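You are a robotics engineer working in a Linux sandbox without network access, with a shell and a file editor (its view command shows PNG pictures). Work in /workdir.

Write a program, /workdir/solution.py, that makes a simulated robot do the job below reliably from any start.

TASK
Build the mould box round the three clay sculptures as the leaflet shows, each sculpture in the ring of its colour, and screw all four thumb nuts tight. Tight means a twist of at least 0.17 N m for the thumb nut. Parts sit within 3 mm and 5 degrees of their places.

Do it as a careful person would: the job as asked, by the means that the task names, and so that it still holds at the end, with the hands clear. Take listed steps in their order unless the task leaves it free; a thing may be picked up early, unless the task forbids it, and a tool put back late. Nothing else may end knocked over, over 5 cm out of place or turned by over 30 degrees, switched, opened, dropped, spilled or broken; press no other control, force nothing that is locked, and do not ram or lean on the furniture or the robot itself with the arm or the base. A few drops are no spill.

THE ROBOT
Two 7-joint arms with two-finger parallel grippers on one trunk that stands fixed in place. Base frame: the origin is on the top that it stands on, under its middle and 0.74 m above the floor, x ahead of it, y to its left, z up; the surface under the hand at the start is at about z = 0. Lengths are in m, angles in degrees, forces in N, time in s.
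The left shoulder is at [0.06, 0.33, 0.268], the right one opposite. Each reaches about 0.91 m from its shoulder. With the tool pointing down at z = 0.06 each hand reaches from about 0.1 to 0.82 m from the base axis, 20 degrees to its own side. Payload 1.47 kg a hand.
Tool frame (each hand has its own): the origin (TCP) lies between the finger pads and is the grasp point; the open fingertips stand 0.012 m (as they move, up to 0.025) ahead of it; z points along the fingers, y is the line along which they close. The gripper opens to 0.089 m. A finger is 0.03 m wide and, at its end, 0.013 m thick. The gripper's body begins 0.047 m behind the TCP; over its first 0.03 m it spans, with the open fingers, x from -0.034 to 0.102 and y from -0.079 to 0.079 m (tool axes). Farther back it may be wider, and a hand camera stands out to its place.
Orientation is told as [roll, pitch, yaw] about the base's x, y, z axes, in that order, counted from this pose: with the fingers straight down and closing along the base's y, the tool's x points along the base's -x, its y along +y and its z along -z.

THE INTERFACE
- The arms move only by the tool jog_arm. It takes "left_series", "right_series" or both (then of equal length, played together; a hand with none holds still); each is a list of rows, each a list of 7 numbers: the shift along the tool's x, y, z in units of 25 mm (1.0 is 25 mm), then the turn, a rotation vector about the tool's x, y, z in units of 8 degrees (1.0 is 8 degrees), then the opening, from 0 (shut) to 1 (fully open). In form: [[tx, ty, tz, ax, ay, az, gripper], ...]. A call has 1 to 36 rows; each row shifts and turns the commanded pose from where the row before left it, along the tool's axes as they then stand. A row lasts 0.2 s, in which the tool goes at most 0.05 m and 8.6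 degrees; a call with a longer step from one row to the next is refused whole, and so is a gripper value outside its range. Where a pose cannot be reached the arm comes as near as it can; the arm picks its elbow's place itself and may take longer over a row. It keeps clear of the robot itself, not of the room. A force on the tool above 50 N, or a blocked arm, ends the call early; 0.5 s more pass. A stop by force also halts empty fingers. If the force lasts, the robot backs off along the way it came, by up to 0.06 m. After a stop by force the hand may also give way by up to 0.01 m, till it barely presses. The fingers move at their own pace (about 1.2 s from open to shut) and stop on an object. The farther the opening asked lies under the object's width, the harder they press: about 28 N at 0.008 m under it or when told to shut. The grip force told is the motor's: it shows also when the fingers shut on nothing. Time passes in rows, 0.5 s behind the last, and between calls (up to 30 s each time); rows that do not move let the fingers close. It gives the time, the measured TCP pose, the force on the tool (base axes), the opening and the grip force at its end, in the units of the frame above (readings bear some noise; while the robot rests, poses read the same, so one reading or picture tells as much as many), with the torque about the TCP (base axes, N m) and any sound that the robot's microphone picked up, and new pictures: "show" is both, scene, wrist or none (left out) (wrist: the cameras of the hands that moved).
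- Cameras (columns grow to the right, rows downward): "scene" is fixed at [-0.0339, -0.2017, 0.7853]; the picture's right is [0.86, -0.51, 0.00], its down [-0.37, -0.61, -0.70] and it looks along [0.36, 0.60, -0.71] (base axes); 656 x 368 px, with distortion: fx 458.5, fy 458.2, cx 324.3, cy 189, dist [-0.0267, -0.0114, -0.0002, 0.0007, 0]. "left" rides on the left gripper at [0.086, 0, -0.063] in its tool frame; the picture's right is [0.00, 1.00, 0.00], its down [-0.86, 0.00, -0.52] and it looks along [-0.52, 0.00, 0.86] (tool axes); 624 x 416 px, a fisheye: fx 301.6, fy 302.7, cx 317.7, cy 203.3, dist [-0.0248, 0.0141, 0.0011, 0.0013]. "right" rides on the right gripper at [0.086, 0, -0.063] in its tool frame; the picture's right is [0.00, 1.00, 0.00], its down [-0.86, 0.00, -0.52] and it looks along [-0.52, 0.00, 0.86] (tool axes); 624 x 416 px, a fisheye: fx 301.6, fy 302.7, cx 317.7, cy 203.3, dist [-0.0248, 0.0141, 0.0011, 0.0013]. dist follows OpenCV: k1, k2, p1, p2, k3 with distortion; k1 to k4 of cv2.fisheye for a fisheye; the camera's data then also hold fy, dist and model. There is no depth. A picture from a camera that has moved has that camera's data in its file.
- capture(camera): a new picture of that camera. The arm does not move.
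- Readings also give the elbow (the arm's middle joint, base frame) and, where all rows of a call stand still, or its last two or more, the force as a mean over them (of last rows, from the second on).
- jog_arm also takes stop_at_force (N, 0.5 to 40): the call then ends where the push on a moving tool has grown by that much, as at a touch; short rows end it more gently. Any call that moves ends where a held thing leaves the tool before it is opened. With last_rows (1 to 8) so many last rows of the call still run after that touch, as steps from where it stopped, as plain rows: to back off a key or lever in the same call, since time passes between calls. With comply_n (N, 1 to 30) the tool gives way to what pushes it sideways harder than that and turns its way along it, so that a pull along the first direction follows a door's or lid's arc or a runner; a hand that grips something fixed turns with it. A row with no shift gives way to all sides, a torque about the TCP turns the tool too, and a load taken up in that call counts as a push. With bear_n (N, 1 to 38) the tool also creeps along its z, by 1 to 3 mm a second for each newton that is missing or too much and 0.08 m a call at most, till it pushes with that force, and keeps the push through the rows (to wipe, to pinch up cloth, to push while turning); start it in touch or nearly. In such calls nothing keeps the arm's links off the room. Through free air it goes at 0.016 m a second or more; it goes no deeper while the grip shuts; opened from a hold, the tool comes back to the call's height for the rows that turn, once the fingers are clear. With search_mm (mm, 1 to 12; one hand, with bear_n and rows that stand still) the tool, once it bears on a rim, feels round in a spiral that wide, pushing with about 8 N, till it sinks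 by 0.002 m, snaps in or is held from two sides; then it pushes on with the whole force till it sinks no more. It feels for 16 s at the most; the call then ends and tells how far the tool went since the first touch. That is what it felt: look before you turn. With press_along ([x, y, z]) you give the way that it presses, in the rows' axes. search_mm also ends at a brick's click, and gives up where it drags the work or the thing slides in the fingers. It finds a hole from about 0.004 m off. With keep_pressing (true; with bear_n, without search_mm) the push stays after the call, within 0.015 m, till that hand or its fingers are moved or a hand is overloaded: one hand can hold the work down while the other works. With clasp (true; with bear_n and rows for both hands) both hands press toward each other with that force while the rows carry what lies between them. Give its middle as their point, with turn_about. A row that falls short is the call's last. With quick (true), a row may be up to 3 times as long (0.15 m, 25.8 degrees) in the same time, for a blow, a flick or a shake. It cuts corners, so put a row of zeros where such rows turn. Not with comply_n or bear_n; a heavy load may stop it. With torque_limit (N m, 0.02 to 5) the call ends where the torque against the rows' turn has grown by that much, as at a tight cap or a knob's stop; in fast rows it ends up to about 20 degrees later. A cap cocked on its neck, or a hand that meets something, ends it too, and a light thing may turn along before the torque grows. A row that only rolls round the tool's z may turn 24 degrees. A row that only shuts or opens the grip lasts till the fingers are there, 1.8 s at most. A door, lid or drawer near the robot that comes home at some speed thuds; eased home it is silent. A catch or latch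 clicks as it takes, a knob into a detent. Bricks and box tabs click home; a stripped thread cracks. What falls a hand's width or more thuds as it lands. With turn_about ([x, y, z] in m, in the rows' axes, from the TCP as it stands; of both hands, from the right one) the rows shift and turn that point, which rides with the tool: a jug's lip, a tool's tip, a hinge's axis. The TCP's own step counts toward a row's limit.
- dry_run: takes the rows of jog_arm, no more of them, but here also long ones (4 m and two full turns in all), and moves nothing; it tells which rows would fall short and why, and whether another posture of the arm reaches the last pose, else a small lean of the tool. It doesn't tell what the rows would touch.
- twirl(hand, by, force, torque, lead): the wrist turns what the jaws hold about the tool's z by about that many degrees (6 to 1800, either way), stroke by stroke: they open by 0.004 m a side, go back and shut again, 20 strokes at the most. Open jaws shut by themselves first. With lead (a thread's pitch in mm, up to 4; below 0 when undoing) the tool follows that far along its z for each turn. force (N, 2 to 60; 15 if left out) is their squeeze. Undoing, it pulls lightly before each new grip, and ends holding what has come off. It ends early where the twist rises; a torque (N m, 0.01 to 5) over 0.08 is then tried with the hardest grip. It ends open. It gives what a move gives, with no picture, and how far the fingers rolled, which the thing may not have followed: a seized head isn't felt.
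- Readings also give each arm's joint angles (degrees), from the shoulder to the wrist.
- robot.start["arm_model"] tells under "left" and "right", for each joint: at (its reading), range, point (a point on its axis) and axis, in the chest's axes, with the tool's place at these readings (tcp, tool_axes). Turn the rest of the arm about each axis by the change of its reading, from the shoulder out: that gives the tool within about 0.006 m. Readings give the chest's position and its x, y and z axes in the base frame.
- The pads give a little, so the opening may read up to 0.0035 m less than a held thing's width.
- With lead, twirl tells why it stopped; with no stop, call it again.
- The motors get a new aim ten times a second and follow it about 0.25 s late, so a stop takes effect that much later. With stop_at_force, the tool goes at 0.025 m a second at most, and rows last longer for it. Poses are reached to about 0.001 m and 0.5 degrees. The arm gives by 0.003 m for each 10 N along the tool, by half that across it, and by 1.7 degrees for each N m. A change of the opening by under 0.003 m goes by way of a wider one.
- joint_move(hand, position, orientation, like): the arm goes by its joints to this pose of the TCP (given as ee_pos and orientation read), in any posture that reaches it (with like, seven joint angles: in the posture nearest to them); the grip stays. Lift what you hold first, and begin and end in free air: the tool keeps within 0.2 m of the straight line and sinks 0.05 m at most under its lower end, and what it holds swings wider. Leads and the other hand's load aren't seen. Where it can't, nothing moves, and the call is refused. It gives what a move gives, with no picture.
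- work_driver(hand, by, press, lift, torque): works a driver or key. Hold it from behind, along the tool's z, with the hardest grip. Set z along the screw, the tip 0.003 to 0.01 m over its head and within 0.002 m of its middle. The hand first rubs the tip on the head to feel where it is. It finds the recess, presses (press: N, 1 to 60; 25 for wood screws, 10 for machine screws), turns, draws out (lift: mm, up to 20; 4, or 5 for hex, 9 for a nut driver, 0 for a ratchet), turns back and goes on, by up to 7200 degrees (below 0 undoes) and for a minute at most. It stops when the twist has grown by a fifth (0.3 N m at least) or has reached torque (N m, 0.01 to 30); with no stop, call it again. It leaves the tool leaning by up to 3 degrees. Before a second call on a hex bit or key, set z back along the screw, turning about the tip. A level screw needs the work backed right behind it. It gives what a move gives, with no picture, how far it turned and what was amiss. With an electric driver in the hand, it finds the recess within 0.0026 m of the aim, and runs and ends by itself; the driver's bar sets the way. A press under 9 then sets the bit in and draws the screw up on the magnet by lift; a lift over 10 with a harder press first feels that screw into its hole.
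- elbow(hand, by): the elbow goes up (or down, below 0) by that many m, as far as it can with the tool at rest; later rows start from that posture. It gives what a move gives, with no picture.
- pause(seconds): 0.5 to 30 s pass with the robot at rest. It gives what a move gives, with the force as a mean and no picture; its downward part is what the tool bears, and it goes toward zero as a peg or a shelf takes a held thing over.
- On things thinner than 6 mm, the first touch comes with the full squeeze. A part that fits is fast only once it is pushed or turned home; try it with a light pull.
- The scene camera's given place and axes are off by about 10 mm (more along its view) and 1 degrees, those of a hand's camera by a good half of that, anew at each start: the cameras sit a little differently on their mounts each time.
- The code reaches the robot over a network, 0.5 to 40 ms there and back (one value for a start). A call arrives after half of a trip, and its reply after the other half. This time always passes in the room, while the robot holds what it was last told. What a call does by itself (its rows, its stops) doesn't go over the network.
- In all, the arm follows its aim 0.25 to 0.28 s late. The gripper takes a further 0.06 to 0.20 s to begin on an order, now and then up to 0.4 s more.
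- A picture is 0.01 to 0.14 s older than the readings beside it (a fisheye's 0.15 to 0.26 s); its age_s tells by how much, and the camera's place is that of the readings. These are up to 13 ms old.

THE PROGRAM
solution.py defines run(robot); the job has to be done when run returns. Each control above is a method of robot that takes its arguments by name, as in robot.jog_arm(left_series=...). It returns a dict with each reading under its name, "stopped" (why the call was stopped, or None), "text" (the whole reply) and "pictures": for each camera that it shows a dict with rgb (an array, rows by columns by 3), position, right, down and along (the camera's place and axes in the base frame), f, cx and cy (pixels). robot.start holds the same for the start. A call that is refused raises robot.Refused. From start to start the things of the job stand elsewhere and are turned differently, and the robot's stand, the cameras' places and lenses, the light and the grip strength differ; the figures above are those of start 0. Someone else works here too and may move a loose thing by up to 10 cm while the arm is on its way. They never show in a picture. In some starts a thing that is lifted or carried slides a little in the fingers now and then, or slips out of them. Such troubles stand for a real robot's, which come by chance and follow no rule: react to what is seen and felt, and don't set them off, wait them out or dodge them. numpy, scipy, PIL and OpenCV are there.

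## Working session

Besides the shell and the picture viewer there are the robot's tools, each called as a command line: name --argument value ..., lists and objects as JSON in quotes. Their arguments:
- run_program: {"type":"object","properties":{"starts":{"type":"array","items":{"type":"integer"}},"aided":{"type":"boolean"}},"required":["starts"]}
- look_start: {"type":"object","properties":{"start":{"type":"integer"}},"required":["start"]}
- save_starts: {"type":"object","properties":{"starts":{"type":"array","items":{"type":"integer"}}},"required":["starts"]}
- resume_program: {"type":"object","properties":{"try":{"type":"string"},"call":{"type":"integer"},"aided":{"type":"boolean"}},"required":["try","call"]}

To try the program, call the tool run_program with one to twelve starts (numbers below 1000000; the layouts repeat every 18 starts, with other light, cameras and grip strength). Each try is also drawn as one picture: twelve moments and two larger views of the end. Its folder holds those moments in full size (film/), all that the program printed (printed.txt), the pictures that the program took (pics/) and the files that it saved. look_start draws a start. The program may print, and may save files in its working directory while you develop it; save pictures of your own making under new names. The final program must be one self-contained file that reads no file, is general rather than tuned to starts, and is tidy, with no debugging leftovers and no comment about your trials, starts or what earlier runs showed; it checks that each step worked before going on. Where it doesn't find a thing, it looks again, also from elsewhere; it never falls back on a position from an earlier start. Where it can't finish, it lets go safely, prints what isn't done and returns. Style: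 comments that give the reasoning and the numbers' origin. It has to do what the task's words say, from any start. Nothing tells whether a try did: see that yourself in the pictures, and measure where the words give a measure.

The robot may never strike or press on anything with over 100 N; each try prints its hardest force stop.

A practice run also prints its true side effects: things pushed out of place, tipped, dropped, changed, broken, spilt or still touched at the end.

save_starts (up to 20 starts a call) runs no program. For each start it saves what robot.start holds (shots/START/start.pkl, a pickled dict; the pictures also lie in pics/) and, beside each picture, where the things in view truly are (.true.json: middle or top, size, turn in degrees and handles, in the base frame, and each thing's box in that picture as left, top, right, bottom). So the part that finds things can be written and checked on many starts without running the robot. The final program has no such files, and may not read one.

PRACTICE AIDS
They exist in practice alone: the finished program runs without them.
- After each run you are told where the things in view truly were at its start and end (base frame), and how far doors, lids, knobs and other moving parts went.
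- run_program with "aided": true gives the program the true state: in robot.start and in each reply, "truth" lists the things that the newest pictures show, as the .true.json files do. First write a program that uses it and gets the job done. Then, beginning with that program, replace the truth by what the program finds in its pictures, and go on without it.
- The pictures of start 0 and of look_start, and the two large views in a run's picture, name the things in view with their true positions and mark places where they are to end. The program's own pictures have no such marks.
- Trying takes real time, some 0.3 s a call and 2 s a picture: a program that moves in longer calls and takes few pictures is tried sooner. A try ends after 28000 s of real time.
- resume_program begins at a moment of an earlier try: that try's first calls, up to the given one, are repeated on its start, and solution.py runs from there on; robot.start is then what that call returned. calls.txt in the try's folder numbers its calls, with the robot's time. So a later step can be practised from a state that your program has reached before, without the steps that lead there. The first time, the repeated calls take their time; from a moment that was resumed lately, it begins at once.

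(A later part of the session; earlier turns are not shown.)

```bash
cd /workdir/dev; cat src/d* src/e*
```

```text
# ---------------------------------------------------------------- moving a hand

ROW_SHIFT, ROW_TURN = 45.0, 8.3      # just under what one row may do
MOST_ROWS = 36
# From the arm's model: the wrist joint lies this far behind the TCP and toward
# the elbow, and the forearm's axis is bent down from the line between its joints.
WRIST_BEHIND, WRIST_ASIDE = 247.0, 76.0
UPPER_ARM, FOREARM, FOREARM_BEND = 298.0, 351.0, np.radians(12.75)
WRIST_POINTS = 62 * directions(120)
FARTHEST_WRIST = 550.0               # in x; the table may stand against a wall
COLUMN_BERTH = 215.0                 # column, camera and 35 mm to spare
TOUCH = 7.0                          # N; a greater push would shove the loose base


class Setback(Exception):
    """A step did not work; the message says what was seen or felt."""


def hand_pose(place, yaw, lean=(0, 0, 0)):
    """Tool pose with the fingers down, then leant by a rotation vector."""
    return pose(place, axes=turn(lean) @ turn(yaw * Z) @ DOWN)


def yaw_and_lean(T):
    """The reverse of hand_pose."""
    axis = np.cross(-Z, T[:3, 2])
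    lean = unit(axis) * angle_between(-Z, T[:3, 2])
    return yaw_of(turn(-lean) @ T[:3, :3] @ DOWN), lean


def offered(roll=0, back=0):
    """The right hand's pose for holding a part in mid-air: level and pointing to
    the left, where both arms reach with ease. Rolling turns its camera downward."""
    return hand_pose((300, 110 - back, 310), 180 - roll, 90 * X)


def squared(held, planned):
    """The pads centre and square a part; within their plane it stays as it was."""
    off = held @ inverse(planned)
    return pose(off[:3, 3] * (1, 0, 1), axes=turn(turn_vector(off[:3, :3]) * Y)) @ planned


def run_up(T):
    """The shift from a grasp to where the fingers begin to slide onto the part. The hand
    comes straight down, but if its pads are not upright it must go the last bit along them."""
    return 30 * unit(Z - T[2, 1] * T[:3, 1]) * (abs(T[2, 1]) > 0.1)


def raised(T, height, load=np.zeros((0, 3))):
    """The tool pose above or below T at which the lowest point of the hand and
    its load is at this height."""
    lowest = apply(T, np.vstack([HAND_POINTS, finger_points(0, 0), load]))[:, 2].min()
    return shifted(T, (height - lowest) * Z)


def level_with(T, other):
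    return shifted(T, (other[2, 3] - T[2, 3]) * Z)


def straight(start, end, step=ROW_SHIFT):
    """Poses, one per row, on the straight way from start to end."""
    shift, spin = end[:3, 3] - start[:3, 3], turn_vector(end[:3, :3] @ start[:3, :3].T)
    n = int(np.ceil(max(norm(shift) / step, norm(spin) / ROW_TURN, 1)))
    return [pose(start[:3, 3] + shift * i / n, axes=turn(spin * i / n) @ start[:3, :3])
            for i in range(1, n + 1)]


class Hand:
    """One arm. Rows are steps from the commanded pose, so `aim` keeps track of it."""

    def __init__(self, robot, side, readings):
        self.robot, self.side, self.readings = robot, side, readings
        chest = np.array(readings["chest position"])
        self.shoulder = 1000 * (chest + readings["arm_model"][side]["point"][0])
        self.aim, self.asked = self.pose, self.opening
        self.mount = np.eye(4)
        self.backdrop = lambda points: 0      # height of what stands behind the work

    def read(self, name):
        return np.array(self.readings[f"{self.side}_{name}"], float)

    @property
    def pose(self):
        axes = Rotation.from_euler("xyz", self.read("orientation"), degrees=True).as_matrix()
        return pose(1000 * self.read("ee_pos"), axes=axes @ DOWN)

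    @property
    def opening(self):
        return 1000 * float(self.read("gripper_width"))

    @property
    def force(self):
        return self.read("mean force" if f"{self.side}_mean force" in self.readings else "ft_force")

    @property
    def twist(self):
        return self.polar(self.aim)[3]

    def note(self, reply):
        """Keeps a reply's readings, which are those of both hands."""
        for side in ("left", "right"):
            self.readings.pop(f"{side}_mean force", None)
        self.readings.update(reply)
        return reply

    def rows(self, path, start):
        rows = []
        for T in path:
            step, start = inverse(start) @ T, T
            rows.append([*(step[:3, 3] / 25).tolist(), *(turn_vector(step[:3, :3]) / 8).tolist(),
                         float(np.clip(self.asked / FULL_OPENING, 0, 1))])
        return rows

    def follow(self, path, still=0, **options):
        """Runs through the poses, then rests for `still` rows. Returns why it
        was stopped, or None."""
        path = path + [path[-1]] * still
        for i in range(0, len(path), MOST_ROWS):
            part = path[i:i + MOST_ROWS]
            series = {f"{self.side}_series": self.rows(part, self.aim)}
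            reply = self.note(self.robot.jog_arm(**series, **options))
            stopped = reply["stopped"] or ("out of reach" if "out of reach" in reply["text"] else None)
            self.aim = self.pose if stopped or "bear_n" in options else part[-1]
            if stopped:
                return stopped
        return None

    def go(self, path, still=0):
        """A move through free air, which nothing should stop. In leaning far, the
        arm would swing its elbow down among the things, so it is raised on the way."""
        while path:
            leans = [angle_between(T[:3, 2], self.aim[:3, 2]) for T in path]
            count = next((i for i, lean in enumerate(leans, 1) if lean > 20), len(path))
            piece, path = path[:count], path[count:]
            leaning = max(tilt_of(T @ pose(axes=DOWN)) for T in (self.aim, piece[-1])) > 20
            stopped = self.follow(piece, 0 if path or leaning else still)
            if leaning and not stopped:
                stopped = self.note(self.robot.elbow(hand=self.side, by=0.3))["stopped"]
            if stopped:
                raise Setback(stopped)

    def feel(self, *poses, force=TOUCH, step=10, still=1):
        """Goes slowly through the poses and stops at a touch. Returns whether it touched."""
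        path = [self.aim]
        for T in poses:
            path += straight(path[-1], T, step)
        stopped = self.follow(path[1:], still, stop_at_force=force)
        if stopped and "force on the tool changed" not in stopped:
            raise Setback(stopped)
        return bool(stopped)

    def can_follow(self, path):
        if len(path) > MOST_ROWS:
            path = [path[i] for i in np.linspace(0, len(path) - 1, MOST_ROWS).astype(int)]
        reply = self.robot.dry_run(**{f"{self.side}_series": self.rows(path, self.aim)})
        return "fall short" not in reply["text"]

    def polar(self, T):
        """Radius, azimuth, height and wrist turn about this arm's shoulder, and
        the lean. The wrist's stop is at turn 0, with the camera toward the
        shoulder, so the turn is counted from -360 to 0."""
        x, y = T[:2, 3] - self.shoulder[:2]
        azimuth = np.degrees(np.arctan2(y, x))
        yaw, lean = yaw_and_lean(T)
        return np.array([np.hypot(x, y), azimuth, T[2, 3], (yaw - azimuth) % 360 - 360,
                         *(turn(-azimuth * Z) @ lean)])

    def upright(self, place, twist):
        return hand_pose(place, self.polar(hand_pose(place, 0))[1] + twist)

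    def from_polar(self, p):
        swing = turn(p[1] * Z)
        return hand_pose(self.shoulder * (1, 1, 0) + swing @ (p[0], 0, p[2]), p[1] + p[3], swing @ p[4:])

    def arc(self, start, end, coarse=1):
        """Poses that swing round the shoulder, never cross the wrist's stop,
        and bow out from the arm's own column."""
        a, b = self.polar(start), self.polar(end)
        change = b - a
        bow = min(max(COLUMN_BERTH - min(a[0], b[0]), 0), abs(change[1]) + abs(change[3]))
        shares = np.linspace(0, 1, 41)
        fine = a + shares[:, None] * change
        if min(norm(a[4:]), norm(b[4:]), norm(change[4:])) > 20:
            # From one strong lean to another by way of upright, lest the wrist flip.
            fine[:, 4:] = np.outer(np.maximum(1 - 2 * shares, 0), a[4:]) + np.outer(np.maximum(2 * shares - 1, 0), b[4:])
        fine[:, 0] += np.clip(COLUMN_BERTH - fine[:, 0], 0, bow * np.minimum(1, 5 * np.minimum(shares, 1 - shares)))
        poses = [self.from_polar(p) for p in fine]
        rows = np.cumsum([0] + [max(norm(Q[:3, 3] - P[:3, 3]) / ROW_SHIFT, 1e-6,
                                    norm(turn_vector(Q[:3, :3] @ P[:3, :3].T)) / ROW_TURN)
                                for P, Q in zip(poses, poses[1:])])
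        marks = np.linspace(0, rows[-1], int(np.ceil(rows[-1] / coarse)) + 1)[1:]
        return [self.from_polar(np.array([np.interp(m, rows, column) for column in fine.T])) for m in marks]

    def way(self, start, end, floor, load=np.zeros((0, 3)), coarse=1):
        """Straight up till hand and load clear the height `floor`, round the
        shoulder, and straight down to `end`."""
        points = np.vstack([HAND_POINTS, finger_points(0, 0), load])
        top = -np.inf
        for T in [start] + self.arc(start, end, 2):
            placed = np.vstack([apply(T, points), self.wrist(T) + WRIST_POINTS])
            top = max(top, T[2, 3] + np.max(np.maximum(floor, self.backdrop(placed)) - placed[:, 2]))
        first, last = (shifted(T, max(top - T[2, 3], 0) * Z) for T in (start, end))
        rise, sink = (straight(P, Q, ROW_SHIFT * coarse) if abs(P[2, 3] - Q[2, 3]) > 1 else []
                      for P, Q in ((start, first), (last, end)))
        return rise + self.arc(first, last, coarse) + sink

    def forearm(self, tools):
        """About where the wrist joint is and which way the forearm runs, with the
        elbow up, for each of an array of tool poses."""
        z = tools[..., :3, 2]
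        behind = wrist = tools[..., :3, 3] - WRIST_BEHIND * z
        for _ in range(3):
            reach = wrist - self.shoulder
            span = norm(reach)
            corner = np.arccos(np.clip((span ** 2 + FOREARM ** 2 - UPPER_ARM ** 2) / (2 * span * FOREARM), -1, 1))
            slope = (np.arcsin((reach[..., 2] / span).clip(-1, 1)) - corner - FOREARM_BEND)[..., None]
            way = unit(reach * (1, 1, 0)) * np.cos(slope) + Z * np.sin(slope)
            wrist = behind - WRIST_ASIDE * unit(way - z * np.sum(way * z, -1)[..., None])
        return wrist, way

    def wrist(self, tool):
        return self.forearm(tool)[0]

    def strain(self, tools):
        """How awkward each of an array of tool poses is; infinite if hopeless."""
        def angle(v, toward, zero):
            return np.degrees(np.arctan2(np.sum(v * toward, -1), np.sum(v * zero, -1)))

        y, z = tools[..., :3, 1], tools[..., :3, 2]
        wrist, forearm = self.forearm(tools)
        span, outward = norm(wrist - self.shoulder), unit((wrist - self.shoulder) * (1, 1, 0))
        radial = unit((tools[..., :3, 3] - self.shoulder) * (1, 1, 0))
        lean = np.degrees(np.arccos(np.clip(-z[..., 2], -1, 1)))
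        roll = np.degrees(np.arcsin(np.abs(y[..., 2]).clip(0, 1)))
        twist = np.abs(angle(y, radial, np.cross(radial, Z)))
        # In line with the forearm the wrist flips over, so the tool has to pass that by.
        out, beside = angle(z, outward, -Z), np.degrees(np.arcsin(np.abs(np.cross(outward, z)[..., 2]).clip(0, 1)))
        bend = np.hypot(np.maximum(angle(forearm, outward, -Z) - out, 0), beside * 25 / np.maximum(out, 25))
        cost = (lean / 6 + roll / 3 + twist / 90 + np.maximum(twist - 125, 0) / 8 + np.maximum(22 - bend, 0) / 2
                + np.maximum(160 - span, 0) / 6 + np.maximum(span - 590, 0) / 8)
        lowest = (tools[..., 2, :3] @ HAND_CORNERS.T).min(-1) + tools[..., 2, 3]
        return np.where((roll < 60) & (twist < 165) & (bend > 11) & (span > 112) & (span < 640)
                        & (lean < 92) & (lowest > 7) & (wrist[..., 0] < FARTHEST_WRIST), cost, np.inf)

    def unwind(self):
        """Brings an arm back to the usual posture if it has flipped its wrist or elbow,
        or is so near the wrist's stop that its pose does not tell on which side."""
        joints = self.read("joint angles")
        if abs(joints[2]) > 110 or joints[5] < -10 or abs(self.twist + 180) > 172:
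            self.follow(straight(self.aim, raised(self.aim, 320)))
            x, y, z = (self.shoulder * (1, 1, 0) + (330, 0, 380)) / 1000
            with contextlib.suppress(self.robot.Refused):
                self.note(self.robot.joint_move(hand=self.side, position=[x, y, z], orientation=[0, 0, 180],
                                                like=[0, -25, 0, 110, 0, 90, 0]))
            self.aim = self.pose

    def line_up(self, T, point=(0, 0, 0), within=0.45):
        """Comes down to just over T. Joint friction leaves the tool up to 1 mm off
        its aim, differently for each way it moves, so the miss of a point in the
        tool frame is trimmed away while going down. Returns False at a touch."""
        for height in (9, 6, 3, 0):
            goal = shifted(T, height * Z)
            if self.feel(level_with(goal, max(goal, self.aim, key=lambda P: P[2, 3])), goal):
                return False
            miss = apply(goal, point) - apply(self.pose, point)
            self.aim = shifted(goal, -miss)
            if norm(miss[:2]) < within:
                break
        return True

    def settle(self, T, force=TOUCH):
        """Goes the last bit down to T, and on if joint friction has left the tool
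        high. Returns whether it touched."""
        for _ in range(3):
            if self.feel(T, force=force, step=3):
                return True
            high = self.pose[2, 3] - T[2, 3]
            if high < 1:
                break
            self.aim = shifted(T, high * Z)
        return False

    def aside(self, T):
        """A pose 70 mm beside T, for a second picture, toward the middle of the reach."""
        sides = [shifted(T, by * unit(T[:3, 1] * (1, 1, 0))) for by in (-70, 70)]
        return min(sides, key=lambda P: abs(self.polar(P)[0] - 330))

    def rolling(self, twist, step):
        """Poses that turn the upright tool to this twist, `step` degrees a row at most."""
        angle = self.twist - twist
        n = int(abs(angle) / step) + 1
        return [self.aim @ pose(yaw=angle * i / n) for i in range(1, n + 1)]

    def set_grip(self, opening):
        self.asked = opening
        return self.follow([self.aim])

    def holds(self, grasp):
        """The pads give, so a grip reads up to 3.5 mm under the part's width."""
        return abs(self.opening - grasp.width) <= 3.5

    def look(self):
        picture = self.robot.capture(camera=self.side)["pictures"][self.side]
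        return View(picture, self.mount, self.pose, self.opening)


# ---------------------------------------------------------------- planning a grasp

# A place for a part, on a carrier or on the table. It first meets a peg, rod,
# groove or hole `lead` above it; a seat in mid-air has no lead. If the part won't
# stay as it is put, `settled` is where it will.
Seat = collections.namedtuple("Seat", "carrier offset lead cost settled", defaults=[0, None])


def place_of(item):
    """Pose in the base frame of a Thing or a Seat."""
    return item.offset if item.carrier is None else place_of(item.carrier) @ item.offset


class Room:
    """How high things stand on the table, as a map seen from above. The hand
    comes and goes vertically, so being above the map is being clear."""

    CELL, ORIGIN, SHAPE = 2.0, np.array([-250.0, -650]), (520, 860)
    MARGINS = (2, 6, 12, 22)
    FINGER_COSTS = (np.inf, 4, 1, 0, 0)      # by the number of margins kept
    BODY_COSTS = (np.inf, 18, 7, 2.5, 0)
    CLUTTER = 80.0                           # things that are not ours may stand this high
    BERTH = 125.0                            # the upright hand's radius, with room to spare

    def __init__(self, points, strange, backdrop, wrist):
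        grid = self.ORIGIN + self.CELL * np.moveaxis(np.indices(self.SHAPE), 0, -1)
        self.strange = np.zeros(self.SHAPE, np.uint8)
        self.strange[self.cells(strange)] = 1
        self.strange = cv2.dilate(self.strange, np.ones((9, 9), np.uint8))
        self.heights, self.wrist = np.float32(backdrop(grid)), wrist
        np.maximum.at(self.heights, self.cells(points), points[:, 2])
        # Away from the kit there may be walls and furniture, so that counts as high.
        hull = cv2.convexHull(np.int32(self.cells(points)[::-1]).T.copy())
        outside = cv2.fillConvexPoly(np.ones(self.SHAPE, np.uint8), hull, 0)
        self.away = cv2.distanceTransform(outside, cv2.DIST_L2, 3) * self.CELL > self.BERTH
        self.grown = []
        for margin in self.MARGINS:
            size = 2 * int(margin / self.CELL) + 1
            disc = cv2.getStructuringElement(cv2.MORPH_ELLIPSE, (size, size))
            self.grown.append(cv2.dilate(np.where(self.away, 300, self.heights), disc) + margin / 4)
        self.known = {}

    def cells(self, points):
        index = np.round((points[:, :2] - self.ORIGIN) / self.CELL).astype(int)
        return tuple(np.clip(index, 0, np.array(self.SHAPE) - 1).T)

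    def height(self, points):
        return self.heights[self.cells(points)]

    def margins_kept(self, points):
        cells = self.cells(points)
        return sum(bool((points[:, 2] >= heights[cells]).all()) for heights in self.grown)

    def tightness(self, tool, grasp):
        """The cost of having the hand at this pose; infinite if it would touch."""
        key = (np.round(tool, 2) + 0.0).tobytes(), grasp.width, grasp.opening
            fingers = apply(tool, finger_points(grasp.opening, grasp.width))
            body, wrist = apply(tool, HAND_POINTS) - 6 * Z, self.wrist(tool)
            if wrist[2] < 220:
                body = np.vstack([body, wrist + WRIST_POINTS])
            if run_up(tool).any():
                fingers, body = (np.vstack([points, points + run_up(tool)]) for points in (fingers, body))
            low = body[body[:, 2] < self.CLUTTER]
            self.known[key] = (self.FINGER_COSTS[self.margins_kept(fingers)]
                               + self.BODY_COSTS[self.margins_kept(body)]
                               + np.max((self.CLUTTER - low[:, 2]) * (1 + 24 * self.strange[self.cells(low)]),
                                        initial=0) / 24)


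def in_gripper(points, grasp, margin, play):
    """Whether any of the points (in the tool frame) is within `margin` of the
    hand's body, or in the way of the fingers as they close till `play` is left."""
    boxes = [np.add(box, [[-margin], [margin]]) for box in HAND_BODY + [HAND_CAMERA]]
    boxes += finger_boxes(grasp.opening, grasp.width + 2 * play)
    return any(((points > low) & (points < high)).all(1).any() for low, high in boxes)


def fouls(kind, grasp, T):
    """Whether the part at T would itself be in the way of the gripper, as that comes or closes."""
    points, entry = kind.surface[::3], T @ grasp.entry
    coming = [apply(inverse(shifted(entry, by)) @ T, points)
              for by in (0 * Z, run_up(entry) + 10 * Z, run_up(entry) + 40 * Z)]
    return (in_gripper(apply(inverse(grasp.tool), points), grasp, 5, 2)
            or in_gripper(np.vstack(coming), grasp, 5, (grasp.opening - grasp.width) / 2 - 2))


def clashes(tool, grasp, other_tool, other_grasp):
    """Whether a hand that comes from above would get within some 8 mm of the other."""
    points = apply(tool, np.vstack([HAND_POINTS, finger_points(grasp.opening, grasp.width)]))
    swept = np.vstack([points + shift for shift in [*8 * directions(8), 30 * Z, 60 * Z]])
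    return in_gripper(apply(inverse(other_tool), swept), other_grasp, 0, 0)


def transfers(hand, room, kind, grasps, start, seats):
    """Yields (cost, grasp, seat) for taking a part from `start` to one of the
    seats in one of the grasps, the easiest first."""
    picks = start @ np.array([grasp.entry for grasp in grasps]).reshape(-1, 4, 4)
    strains = hand.strain(picks)
    usable = [i for i in np.flatnonzero(np.isfinite(strains))
              if len(seats) < 100 or np.isfinite(room.tightness(picks[i], grasps[i]))]
    if not (usable and seats):
        return
    grasps, picks = [grasps[i] for i in usable], picks[usable]
    places = np.array([place_of(seat) for seat in seats])[:, None] @ np.array([grasp.tool for grasp in grasps])
    turning = 1 - np.sum(places[..., :3, 0] * picks[..., :3, 0], -1)
    costs = (strains[usable] + hand.strain(places) + turning / 3
             + [grasp.cost for grasp in grasps] + [[seat.cost] for seat in seats])
    # Clearance is the dear part, so it is only worked out as far as needed.
    waiting = []
    for t, g in zip(*np.unravel_index(np.argsort(costs, axis=None), costs.shape)):
        while waiting and waiting[0][0] <= costs[t, g]:
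            cost, best_g, best_t = heapq.heappop(waiting)
            yield cost, grasps[best_g], seats[best_t]
        if np.isinf(costs[t, g]):
            break
        cost = costs[t, g] + room.tightness(picks[g], grasps[g])
        if np.isfinite(cost):
            cost += room.tightness(places[t, g], grasps[g])
        if np.isfinite(cost) and not fouls(kind, grasps[g], start):
            heapq.heappush(waiting, (cost, g, t))
    for cost, g, t in sorted(waiting):
        yield cost, grasps[g], seats[t]


def shoves(hand, room, kind, T):
    """Ways of getting a part that lies at T into the open with the shut fingertips, the
    best first, as (tool pose, shift, whether they bear on its top or push it from behind)."""
    points, shut, found = apply(T, kind.surface[::3]), Grasp(None, 0, 0), []
    middle, tips, grasps = points.mean(0), circle(20, 0, 12), kind.grasps_at(T)
    top = points[:, 2].max()
    crest = points[points[:, 2] > top - 4]
    crowding = cv2.GaussianBlur(np.clip(room.grown[3], 60 * room.strange, 90), (0, 0), 30 / room.CELL)

    def snags(shift):
        """The share of it that would meet something on the way, or end off the bare table."""
        meets = max(np.mean(points[:, 2] + 2 < room.height(points + share * shift)) for share in np.linspace(0, 1, 12))
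        return meets + room.strange[room.cells(points + shift)].mean() / 20

    def merit(shift):
        there = shifted(T, shift)
        grip = next(transfers(hand, room, kind, grasps, there, [Seat(None, shifted(there, 200 * Z), 0)]), [60])
        return min(grip[0], 60) + crowding[room.cells(points + shift)].mean() / 2 + norm(shift) / 20

    def starts(shift):
        """Where the fingertips may begin. A push is surer than friction on the top."""
        way = unit(shift)
        along, beside = (points - middle) @ way, (points - middle) @ np.cross(Z, way)
        for side in range(-30, 31, 10):
            band = np.abs(beside - side) < 10
            if band.any():
                spot = middle + (along[band].min() - 20) * way + side * np.cross(Z, way)
                low = max(room.height(spot + share * shift + 0.75 * tips).max() for share in np.linspace(0, 1, 8)) + 2
                face = points[band & (along < along[band].min() + 6), 2]
                for rank, z in enumerate(np.arange(max(low, face.min()), face.max() - 2, 8)[:4]):
                    yield (*spot[:2], z), abs(side) / 3 + rank, False
        for spot in crest[::len(crest) // 12 + 1]:
            yield (*(spot + 6 * way)[:2], top + 2), 10 + abs(np.cross(way, spot - middle)[2]) / 3, True

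    # Its own axes are among the ways, as it may lie along the edge of something.
    ways = [*circle(1, 0), *(sign * unit(axis * (1, 1, 0)) for axis in T[:3, :3].T for sign in (1, -1) if abs(axis[2]) < 0.7)]
    shifts = [length * way for way in ways for length in (25, 45, 70, 105) if snags(length * way) < snags(0 * Z) + 0.01]
    for rank, shift in sorted(((merit(shift), shift) for shift in shifts), key=lambda pair: pair[0]):
        if len(found) > 50:
            break
        options = []
        for (spot, cost, on_top), yaw in itertools.product(starts(shift), range(0, 360, 90)):
            tool = hand_pose(spot + fingertip(0) * Z, np.degrees(np.arctan2(shift[1], shift[0])) + yaw)
            cost += rank + hand.strain(tool) + max(
                room.tightness(shifted(tool, share * shift), shut) for share in (0, 0.33, 0.67, 1))
            if np.isfinite(cost) and not in_gripper(apply(inverse(tool), points - 2 * Z), shut, 3, 0):
                options.append((cost, tool, shift + 5 * unit(shift), on_top))
        for on_top in (False, True):
            found += sorted((option for option in options if option[3] == on_top), key=lambda option: option[0])[:1]
    return [option[1:] for option in sorted(found, key=lambda option: option[0])]
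```

```bash
cd /workdir/dev; cat src/f*; sed -n 1,250p src/g*
```

```text
# ---------------------------------------------------------------- what is where

GOOD_SUPPORT = 0.45        # right fits agree at 0.55 or more, wrong ones at under 0.4


def table_seats(kind, T, spots, cost=0):
    """Seats on the table at these spots, with the part tilted as at T and turned any way."""
    T = shifted(T, -apply(T, kind.middle) * (1, 1, 0) - apply(T, kind.surface)[:, 2].min() * Z)
    return [Seat(None, pose(spot, yaw) @ T, 0, cost) for spot in spots for yaw in range(0, 360, 30)]


def air_seats(kind, T):
    """Seats in mid-air where the right hand can take a part that has fallen over, to T."""
    if kind.side_grip is None or tilt_of(T) < 30:
        return []
    return [Seat(None, offered() @ inverse(kind.side_grip.tool) @ A @ B, None, 4)
            for A in kind.alike for B in kind.same]


def short_of(seats, others, lift, cost):
    """Seats `lift` above the `others`, from which a part settles into the given ones."""
    return [Seat(other.carrier, shifted(other.offset, lift * Z), max(other.lead - lift, 0), cost, seat)
            for seat, other in zip(seats, others)]


class Thing:
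    """A part or a stand. It moves with its carrier, if it has one; its offset
    is None while its place is not known."""

    def __init__(self, kind, carrier=None, offset=None):
        self.kind, self.carrier, self.offset = kind, carrier, offset
        self.last_seen = None

    @property
    def known(self):
        return self.offset is not None and (self.carrier is None or self.carrier.known)

    @property
    def whereabouts(self):
        """Where its middle is, or last was."""
        return apply(place_of(self), self.kind.middle) if self.known else self.last_seen

    def put(self, T, carrier=None):
        self.carrier = carrier
        self.offset = T if carrier is None else inverse(place_of(carrier)) @ T
        self.last_seen = apply(T, self.kind.middle)

    def lose(self):
        self.last_seen, self.carrier, self.offset = self.whereabouts, None, None


class Scene:
    """All things of the kit, and what the pictures have shown of them."""

    def __init__(self, columns, wrist):
        self.base, self.tray, self.rack, self.trestle = (Thing(kind) for kind in (BASE, TRAY, RACK, TRESTLE))
        stands = [self.tray, self.rack, self.trestle]
        self.things = [self.base, *stands, Thing(ACORN), Thing(PUMPKIN), Thing(COTTAGE)]
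        self.things += [Thing(kind, stand, offset) for stand in stands for kind, offset in stand.kind.holds]
        self.columns = [(COLUMN, pose((*at[:2], 0))) for at in columns]
        self.wrist, self.leaflet = wrist, None
        self.bare, self.strange = None, np.zeros((0, 3))

    def of_kind(self, kind):
        return [thing for thing in self.things if thing.kind is kind]

    def group(self, thing):
        return alone(thing.kind) + [(t.kind, t.offset) for t in self.things if t.carrier is thing]

    def others(self, *these):
        """(kind, pose) of what is known, without these things and their riders."""
        return self.columns + [(t.kind, place_of(t)) for t in self.things
                               if t.known and t not in these and t.carrier not in these]

    def room(self, part=None):
        """The room for handling a part, whose own spot counts as within the kit."""
        things = [apply(T, kind.surface) for kind, T in self.others(part or ())]
        spot = [apply(place_of(part), part.kind.surface) * (1, 1, 0)] if part and part.known else []
        return Room(np.vstack(things + spot), self.strange, self.backdrop, self.wrist)

    def floor(self):
        """A height at which everything on the table is cleared with room to spare."""
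        tops = [apply(T, kind.surface[::5])[:, 2].max() for kind, T in self.others() if kind is not COLUMN]
        return max([ROD_TOP] + tops) + 16

    def backdrop(self, points):
        """The leaflet's height at these points. It is too pale to be found, but
        leans back by 30 degrees from 45 mm or more behind the tray's posts, and
        reaches along to the base."""
        if self.leaflet is None:
            return np.zeros(points.shape[:-1])
        back, along = np.moveaxis(points[..., :2] - self.leaflet, -1, 0)
        return np.clip(back, 0, 170) * np.tan(np.radians(60)) * (along > -150) * (along < 350)

    def refit(self, views, thing, hiders=()):
        """Sharpens the pose of a thing that is about where it was, with the help of what
        rides on it or else without. Returns whether it is there, or None if out of sight."""
        group, hiders = self.group(thing), self.others(thing) + list(hiders)
        riders = [(kind, place_of(thing) @ offset) for kind, offset in group[1:]]
        for group, hiders in [(group, hiders), (group[:1], hiders + riders)][:len(group)]:
            found = fit(views, group, place_of(thing), hiders, (3, 3, 0, 0, 0, 1.5), (10, 5, 3, 2))
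            if found.points >= 20 and found.support >= GOOD_SUPPORT:
                thing.put(found.pose, thing.carrier)
                return True
        return None if found.points < 20 else False

    def find(self, views, thing):
        """Searches the whole table for an upright thing with its riders."""
        group, others = self.group(thing), self.others(thing)
        if any(kind.colour for kind, _ in group):
            turns = FRAME.alike if thing.kind in (BASE, TRESTLE) else [np.eye(4)]
            found = best_of(fit(views, group, T @ A, others) for T in Table(views).search(group) for A in turns)
            if found.support >= GOOD_SUPPORT and found.points >= 40:
                thing.put(found.pose)
                return True
        return False

    def survey(self, views):
        """Brings all that stands on the table up to date. A part that has left
        its place may lie anyhow, and is hunted for when its turn comes."""
        for thing in self.things:
            if thing.carrier is None and (not thing.known or self.refit(views, thing) is False):
                if thing.kind.grasps and thing.last_seen is not None:
                    thing.lose()
                else:
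                    self.find(views, thing)
        if self.tray.known and self.leaflet is None:
            posts = apply(place_of(self.tray), [offset[:3, 3] for kind, offset in TRAY.holds if kind is POST])
            self.leaflet = np.array([posts[:, 0].max() + 45, posts[:, 1].mean()])
        # What is neither bare table nor close to a thing of ours is strange.
        spots, room = Table.SPOTS.reshape(-1, 3), self.room()
        self.bare = (Table(views).layer("bare", 0) > 0.6).ravel()
        strange = ~self.bare & (room.grown[2][room.cells(spots)] < 4)
        self.strange = spots[ndimage.binary_opening(strange.reshape(Table.SPOTS.shape[:2]), np.ones((3, 3))).ravel()]

    def hunt(self, views, part):
        """Looks for a part that may lie anyhow, first near where it last was."""
        kind, known, room = part.kind, self.others(part), self.room(part)
        near = place_of(self.base)[:3, 3] if part.last_seen is None else part.last_seen

        def doubt(T):
            """A part lies on something, mostly as on a flat, and seldom far off."""
            points = apply(T, kind.surface[::3])
            gap = np.min(points[:, 2] - room.height(points))
            askew = min((abs(tilt_of(T) - tilt) for tilt in kind.tilts), default=0) > 0.1
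            return min(abs(gap), 6) / 50 + 0.07 * askew + max(norm(T[:3, 3] - near) - 250, 0) / 1500

        # The leaflet has pictures of all parts, in their colours.
        lumps = [middle for middle in Table(views).lumps(kind, known) if self.backdrop(middle) < 40]
        fits = []
        for middle in sorted(lumps, key=lambda p: norm(p - near))[:5]:
            fits += fits_anyhow(views, kind, middle, np.median(room.height(middle + circle(6, 0))), known)
            if best_of(fits, doubt).support > 0.7:
                break
        found = best_of(fits, doubt)
        if found.support - doubt(found.pose) < GOOD_SUPPORT - 0.1:
            return False
        if kind.period:
            part.put(min((found.pose @ A for A in kind.same), key=lambda T: round(tilt_of(T) / 30)))
        else:
            part.put(shifted(pointing(found.pose[:3, 2]), found.pose[:3, 3]))
        return True

    def free_spots(self, part, room):
        """Bare places on the table with space round them, nearest to the part first."""
        spots = Table.SPOTS.reshape(-1, 3)
        free = self.bare & (room.height(spots) == 0) & ~room.away[room.cells(spots)]
        free = np.pad(np.uint8(free).reshape(Table.SPOTS.shape[:2]), 1)
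        space = cv2.distanceTransform(free, cv2.DIST_L2, 3)[1:-1, 1:-1].ravel() * Table.CELL
        wide = np.flatnonzero((space > part.kind.size / 2 + 12) & (spots[:, 0] > 70))
        chosen = []
        for spot in spots[wide[np.argsort(norm(spots[wide] - part.whereabouts) - 2.5 * np.minimum(space[wide], 60))]]:
            if len(chosen) < 16 and all(norm(spot - other) > 45 for other in chosen):
                chosen.append(spot)
        return chosen

    def holders(self, part):
        """Seats for the part in the free slots of the rack and holes of the tray."""
        kind = part.kind
        if isinstance(kind, WallKind):
            stand, lead, fitting = self.rack, SLOT, (kind, LONG_WALL)
        else:
            stand, lead, fitting = self.tray, STEM, (kind,) if kind in (FUNNEL, PIN) else ()
        taken = [t.offset[:3, 3] for t in self.things if t.carrier is stand and t is not part]
        return [Seat(stand, T @ A, lead) for held, T in stand.kind.holds for A in kind.same
                if stand.known and held in fitting and all(norm(T[:3, 3] - at) > 10 for at in taken)]

    def rests(self, part, spots):
        """Places to put a part down and grip it anew: a list of those where it will
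        stand upright, then lists of those where it is ever further from that."""
        kind = part.kind
        rests = [self.holders(part)]
        if kind in (FUNNEL, PIN):
            # A stem that is halfway in its hole slides home, which spares the fingers the rim.
            rests[0] += short_of(rests[0], rests[0], 8, 4)
        if kind in (POST, FRAME):
            rests[0] += [seat for A in kind.same for seat in table_seats(kind, A, spots, cost=4)]
        # A round part rights itself from a slight tilt and a slight height, which
        # is as near as the leaning hand may get.
        for tilt, most in kind.tilts.items():
            slanted = {slant: table_seats(kind, pose(axes=turn((tilt + slant) * X)), spots)
                       for slant in (0, most / 2, most)}
            seats = [seat for slant, lift in itertools.product(slanted, (0, 5, 10))
                     for seat in short_of(slanted[0], slanted[slant], lift, slant / 3 + lift / 2)]
            if tilt == 0:
                rests[0] += seats
            elif tilt < tilt_of(place_of(part)) - 20:
                rests.append(seats)
        return rests


# ---------------------------------------------------------------- the job

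SEATED = 2.0               # mm that a part may seem to be above its seat
SLIDE = 20.0               # mm that a part may slide down in the fingers unseen
TIGHT = 0.25               # N m; 0.17 is asked, and the reading is good to 0.03
NUT_WIDTH, NUT_OPENING = 24.5, 36.0
MOST_GOES = 16             # at one part
FAIR = 24                  # the cost of a transfer up to which no new grip is worth it

Plan = collections.namedtuple("Plan", "cost grasp seat")


class Lost(Exception):
    """The job cannot be finished."""


class HemmedIn(Setback):
    """There is no room to grip a part where it lies."""


class Job:
    """The left arm does the work, as the kit lies on its side of the table."""

    def __init__(self, robot):
        self.robot, readings = robot, dict(robot.start)
        self.hand, self.idle = Hand(robot, "left", readings), Hand(robot, "right", readings)
        self.scene = Scene([self.hand.shoulder, self.idle.shoulder, (0, 0)], self.hand.wrist)
        self.hand.backdrop = self.scene.backdrop
        self.blocked = []          # tool poses that did not work for the part in hand
        self.shoved = []           # ways in which it has been shoved
        self.passing = False       # whether the right hand holds that part

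    # ------------------------------------------------------------ looking

    def look_at(self, point, height, twist):
        """A picture from `height` above the table with the point well clear
        of the fingers, or None if the arm cannot get there."""
        hand, floor = self.hand, self.scene.floor()
        T = hand.upright((point[0], point[1], height + CAMERA_PLACE[2]), twist)
        T = shifted(T, (0.3 * height - CAMERA_PLACE[0]) * T[:3, 0])
        if not hand.can_follow(hand.way(hand.aim, T, floor, coarse=4)):
            return None
        hand.asked = FULL_OPENING
        hand.go(hand.way(hand.aim, T, floor), still=4)
        return hand.look()

    def overview(self, sweep):
        """Pictures of the whole working area from high up. Further sweeps have
        the hand turned other ways, and take in the sides too."""
        hand, twist = self.hand, (-180, -100, -260)[sweep]
        stations = [(380, 55), (380, 5), (380, -45)]
        if sweep:
            stations = [(260, 100), *stations, (200 * sweep + 80, -70)]
        hand.unwind()
        views = [self.look_at(hand.shoulder + turn(azimuth * Z) @ (radius, 0, 0), 340, twist)
                 for radius, azimuth in stations[::1 if hand.polar(hand.aim)[1] > 5 else -1]]
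        return [view for view in views if view]

    def look_round(self, point, offset=0):
        """Close pictures of a point from four sides."""
        twists = np.add((-60, -140, -220, -300), offset)[::1 if self.hand.twist > -180 else -1]
        views = [self.look_at(point, self.scene.floor() + 90, twist) for twist in twists]
        return [view for view in views if view]

    def stow(self):
        """Takes the right hand high up to its own side, out of the way."""
        idle = self.idle
        idle.unwind()
        with contextlib.suppress(Setback):
            idle.go(idle.way(idle.aim, idle.from_polar(np.array([330, -45, 350, -90, 0, 0, 0])), 180))

    def prepare(self):
        """Calibrates the camera and finds the kit."""
        self.stow()
        views = []
        for sweep in range(3):
            views += self.overview(sweep)
            # Uncalibrated pictures disagree by some pixels, so one is fitted at a time.
            found = best_of(fit([view], alone(BASE), T @ A, (), (10, 10, 10, 1, 1, 5), (12, 8, 4, 2))
                            for T in Table(views).search(alone(BASE), 3) for A in BASE.alike for view in views)
            if found.support < 0.6:
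                continue
            views += self.look_round(found.pose[:3, 3])
            self.hand.mount, found = calibrate(views, pose(found.pose[:3, 3] * (1, 1, 0), yaw_of(found.pose)))
            if found.support >= 0.6:
                self.scene.base.put(found.pose)
                self.scene.survey(views)
                return
        raise Lost("the base was not found")

    def locate(self, views, part, seats):
        """Finds the part on its stand, in one of the seats, or lying anyhow.
        Returns the seat if it is in one."""
        scene = self.scene
        scene.survey(views)
        if part.known and part.carrier in (scene.tray, scene.rack, scene.trestle) and scene.refit(views, part):
            return None
        part.lose()
        for seat in (seats + scene.holders(part))[::len(part.kind.same)]:
            if self.confirm(views, part, seat):
                return seat
        scene.hunt(views, part)
        return None

    def look_again(self, part, seats, attempt):
        """Sees what has moved and where the part is, from afar and then from
        close by. Returns the seat that it is in, if any."""
        views, studied = [], []
        for sweep in range(3):
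            views += self.overview(sweep)
            for _ in range(3):
                seat, point = self.locate(views, part, seats), part.whereabouts
                if point is None or any(norm(point - other) < 60 for other in studied):
                    break
                views += self.look_round(point, (0, 25, -25)[attempt % 3])
                studied.append(point)
            if part.known:
                return seat
        return None

    def look_twice(self, poses, load=np.zeros((0, 3))):
        """Pictures from poses side by side, which together show depth."""
        hand, floor, views = self.hand, self.scene.floor(), []
        for T in poses:
            # A load goes at half speed, as whatever falls from a fast hand rolls far.
            way = hand.way(hand.aim, T, floor + SLIDE, load, 0.5) if len(load) else hand.way(hand.aim, T, floor)
            if hand.can_follow(way):
                hand.go(way, still=3)
                views.append(hand.look())
        if not views:
            raise Setback("the arm cannot get to where it would look")
        return views

    def check_carrier(self, views, seat, hiders):
        if seat.carrier and self.scene.refit(views, seat.carrier, hiders) is False and seat.carrier.kind.colour:
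            raise Setback(f"the {seat.carrier.kind.name} is not where it was")

    def confirm(self, views, part, seat, within=2.5):
        """Whether the pictures show the part in its seat."""
        kind, home = part.kind, place_of(seat)
        found = fit(views, alone(kind), home, self.scene.others(part), within * np.array([0.4, 0.4, 1, 1, 1, 1]), (8, 5, 3, 2))
        off = apply(found.pose, kind.middle) - apply(home, kind.middle)
        # Only a nut can be lower than its seat; for the rest that is an error of the fit.
        sunk = np.clip(off[2], -THREAD, 0)
        if found.points < 20 or found.support < 0.35 or norm(off - sunk * Z) > within:
            return False
        part.put(shifted(home, off * (1, 1, 0) + sunk * Z * (kind is NUT)), seat.carrier)
        return True

    def inspect(self, part, seat, within):
        """Looks whether the part that was just let go sits in the seat."""
        views = self.look_twice([self.hand.aim, self.hand.aside(self.hand.aim)])
        part.lose()
        self.check_carrier(views, seat, [(part.kind, place_of(seat))])
        if not self.confirm(views, part, seat, within):
            raise Setback(f"the {part.kind.name} is not seen to sit as it should")

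    # ------------------------------------------------------------ planning

    def plan(self, part, grasps, seats, room, worst=np.inf, helps=lambda seat: True):
        """The easiest grasp that takes the part to one of the seats and that
        the arm can follow all the way, or None."""
        hand, start, floor = self.hand, place_of(part), self.scene.floor()
        refused, judged = [], {}
        for cost, grasp, seat in transfers(hand, room, part.kind, grasps, start, seats):
            if cost > worst or len(refused) > 14 or len(judged) > 100:
                break
            pick, place = start @ grasp.entry, place_of(seat) @ grasp.tool
            if any(np.abs(T[:3, :3] - bad[:3, :3]).max() < 0.2 and norm(T[:3, 3] - bad[:3, 3]) < 20
                   for T in (pick, place) for bad in refused + self.blocked):
                continue
            if (seat.lead is None and clashes(place, grasp, offered(), part.kind.side_grip)
                    or self.passing and clashes(pick, grasp, self.idle.pose, part.kind.side_grip)):
                continue
            rest = seat.settled or seat
            if id(rest) not in judged:
                judged[id(rest)] = helps(rest)
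            if not judged[id(rest)]:
                continue
            load = apply(inverse(grasp.tool), part.kind.surface[::7])
            there, on = hand.way(hand.aim, pick, floor, coarse=4), hand.way(pick, place, floor, load, coarse=4)
            if hand.can_follow(there + on):
                return Plan(cost, grasp, seat)
            refused.append(place if hand.can_follow(there) else pick)
        return None

    def effort(self, kind, start, seats, room):
        """The cost of the easiest transfer, without asking the arm."""
        return next(transfers(self.hand, room, kind, kind.grasps_at(start), start, seats), [np.inf])[0]

    def choose(self, part, seats):
        """A plan straight to a seat if there is a fair one, else by way of a rest."""
        kind, start, room = part.kind, place_of(part), self.scene.room(part)

        def leads_to(goals, worst):
            def helps(rest):
                T = place_of(rest)
                elsewhere = norm(apply(T, kind.body) - apply(start, kind.body)).mean() > 15
                return elsewhere and self.effort(kind, T, goals, room) < worst
            return helps

        seats, grasps = seats + air_seats(kind, start), kind.grasps_at(start)
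        plan = self.plan(part, grasps, seats, room, FAIR)
        if plan:
            return plan
        spots = self.scene.free_spots(part, room)
        rests, samples = self.scene.rests(part, spots), self.scene.rests(part, spots[::4])
        plan = (self.plan(part, grasps, rests[0], room, 1.5 * FAIR, leads_to(seats, FAIR))
                or self.plan(part, grasps, seats, room, 1.5 * FAIR))
        for stage, places in enumerate(rests):
            plan = plan or self.plan(part, grasps, places, room, 2 * FAIR,
                                     leads_to(sum(samples[:stage], seats), 2 * FAIR))
        # Hemmed in, it is first moved into the open as it lies, by whatever grip there is.
        aside = table_seats(kind, start, [spot for spot in spots if norm(spot - start[:3, 3] * (1, 1, 0)) > 50])
        onward = sum(samples, seats)
        plan = (plan or self.plan(part, grasps + kind.rough_grasps_at(start), aside, room, np.inf,
                                  leads_to(onward, 1.8 * FAIR))
                or self.plan(part, grasps, sum(rests, seats), room, np.inf, leads_to(onward, np.inf)))
        if not plan:
            self.blocked.clear()
            raise HemmedIn(f"no way was found to grip the {kind.name}")
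        return plan

    # ------------------------------------------------------------ handling

    def hover(self, part, grasp):
        """Brings the open hand over the part. Returns whether it is still there."""
        hand, scene = self.hand, self.scene
        # No loose thing stands higher than 90, wherever it may have been put.
        height = max(95, apply(place_of(part), part.kind.surface)[:, 2].max() + 10)
        hand.asked = grasp.opening
        hand.go(hand.way(hand.aim, raised(place_of(part) @ grasp.entry, height), scene.floor()), still=4)
        planned = place_of(part)[:3, 3]
        return scene.refit([hand.look()], part) is not False and norm(place_of(part)[:3, 3] - planned) < 6

    def pick(self, part, grasp):
        """Grips the part below the hand. Returns its pose in the tool frame."""
        hand, pick = self.hand, place_of(part) @ grasp.entry @ pose(grasp.dip * Z)
        if hand.line_up(shifted(pick, run_up(pick)), within=0.9):
            hand.settle(pick)
        if hand.pose[2, 3] - pick[2, 3] > 2:
            raise Setback(f"the fingers touched something above the {part.kind.name}")
        hand.set_grip(0)
        planned = inverse(grasp.tool)
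        held = squared(inverse(hand.pose) @ place_of(part) @ grasp.entry @ planned, planned)
        if grasp.slant is not None:
            # The part can only swing into line once its foot is off the ground.
            hand.feel(shifted(hand.aim, 25 * Z), force=2 * TOUCH, step=4, still=3)
```

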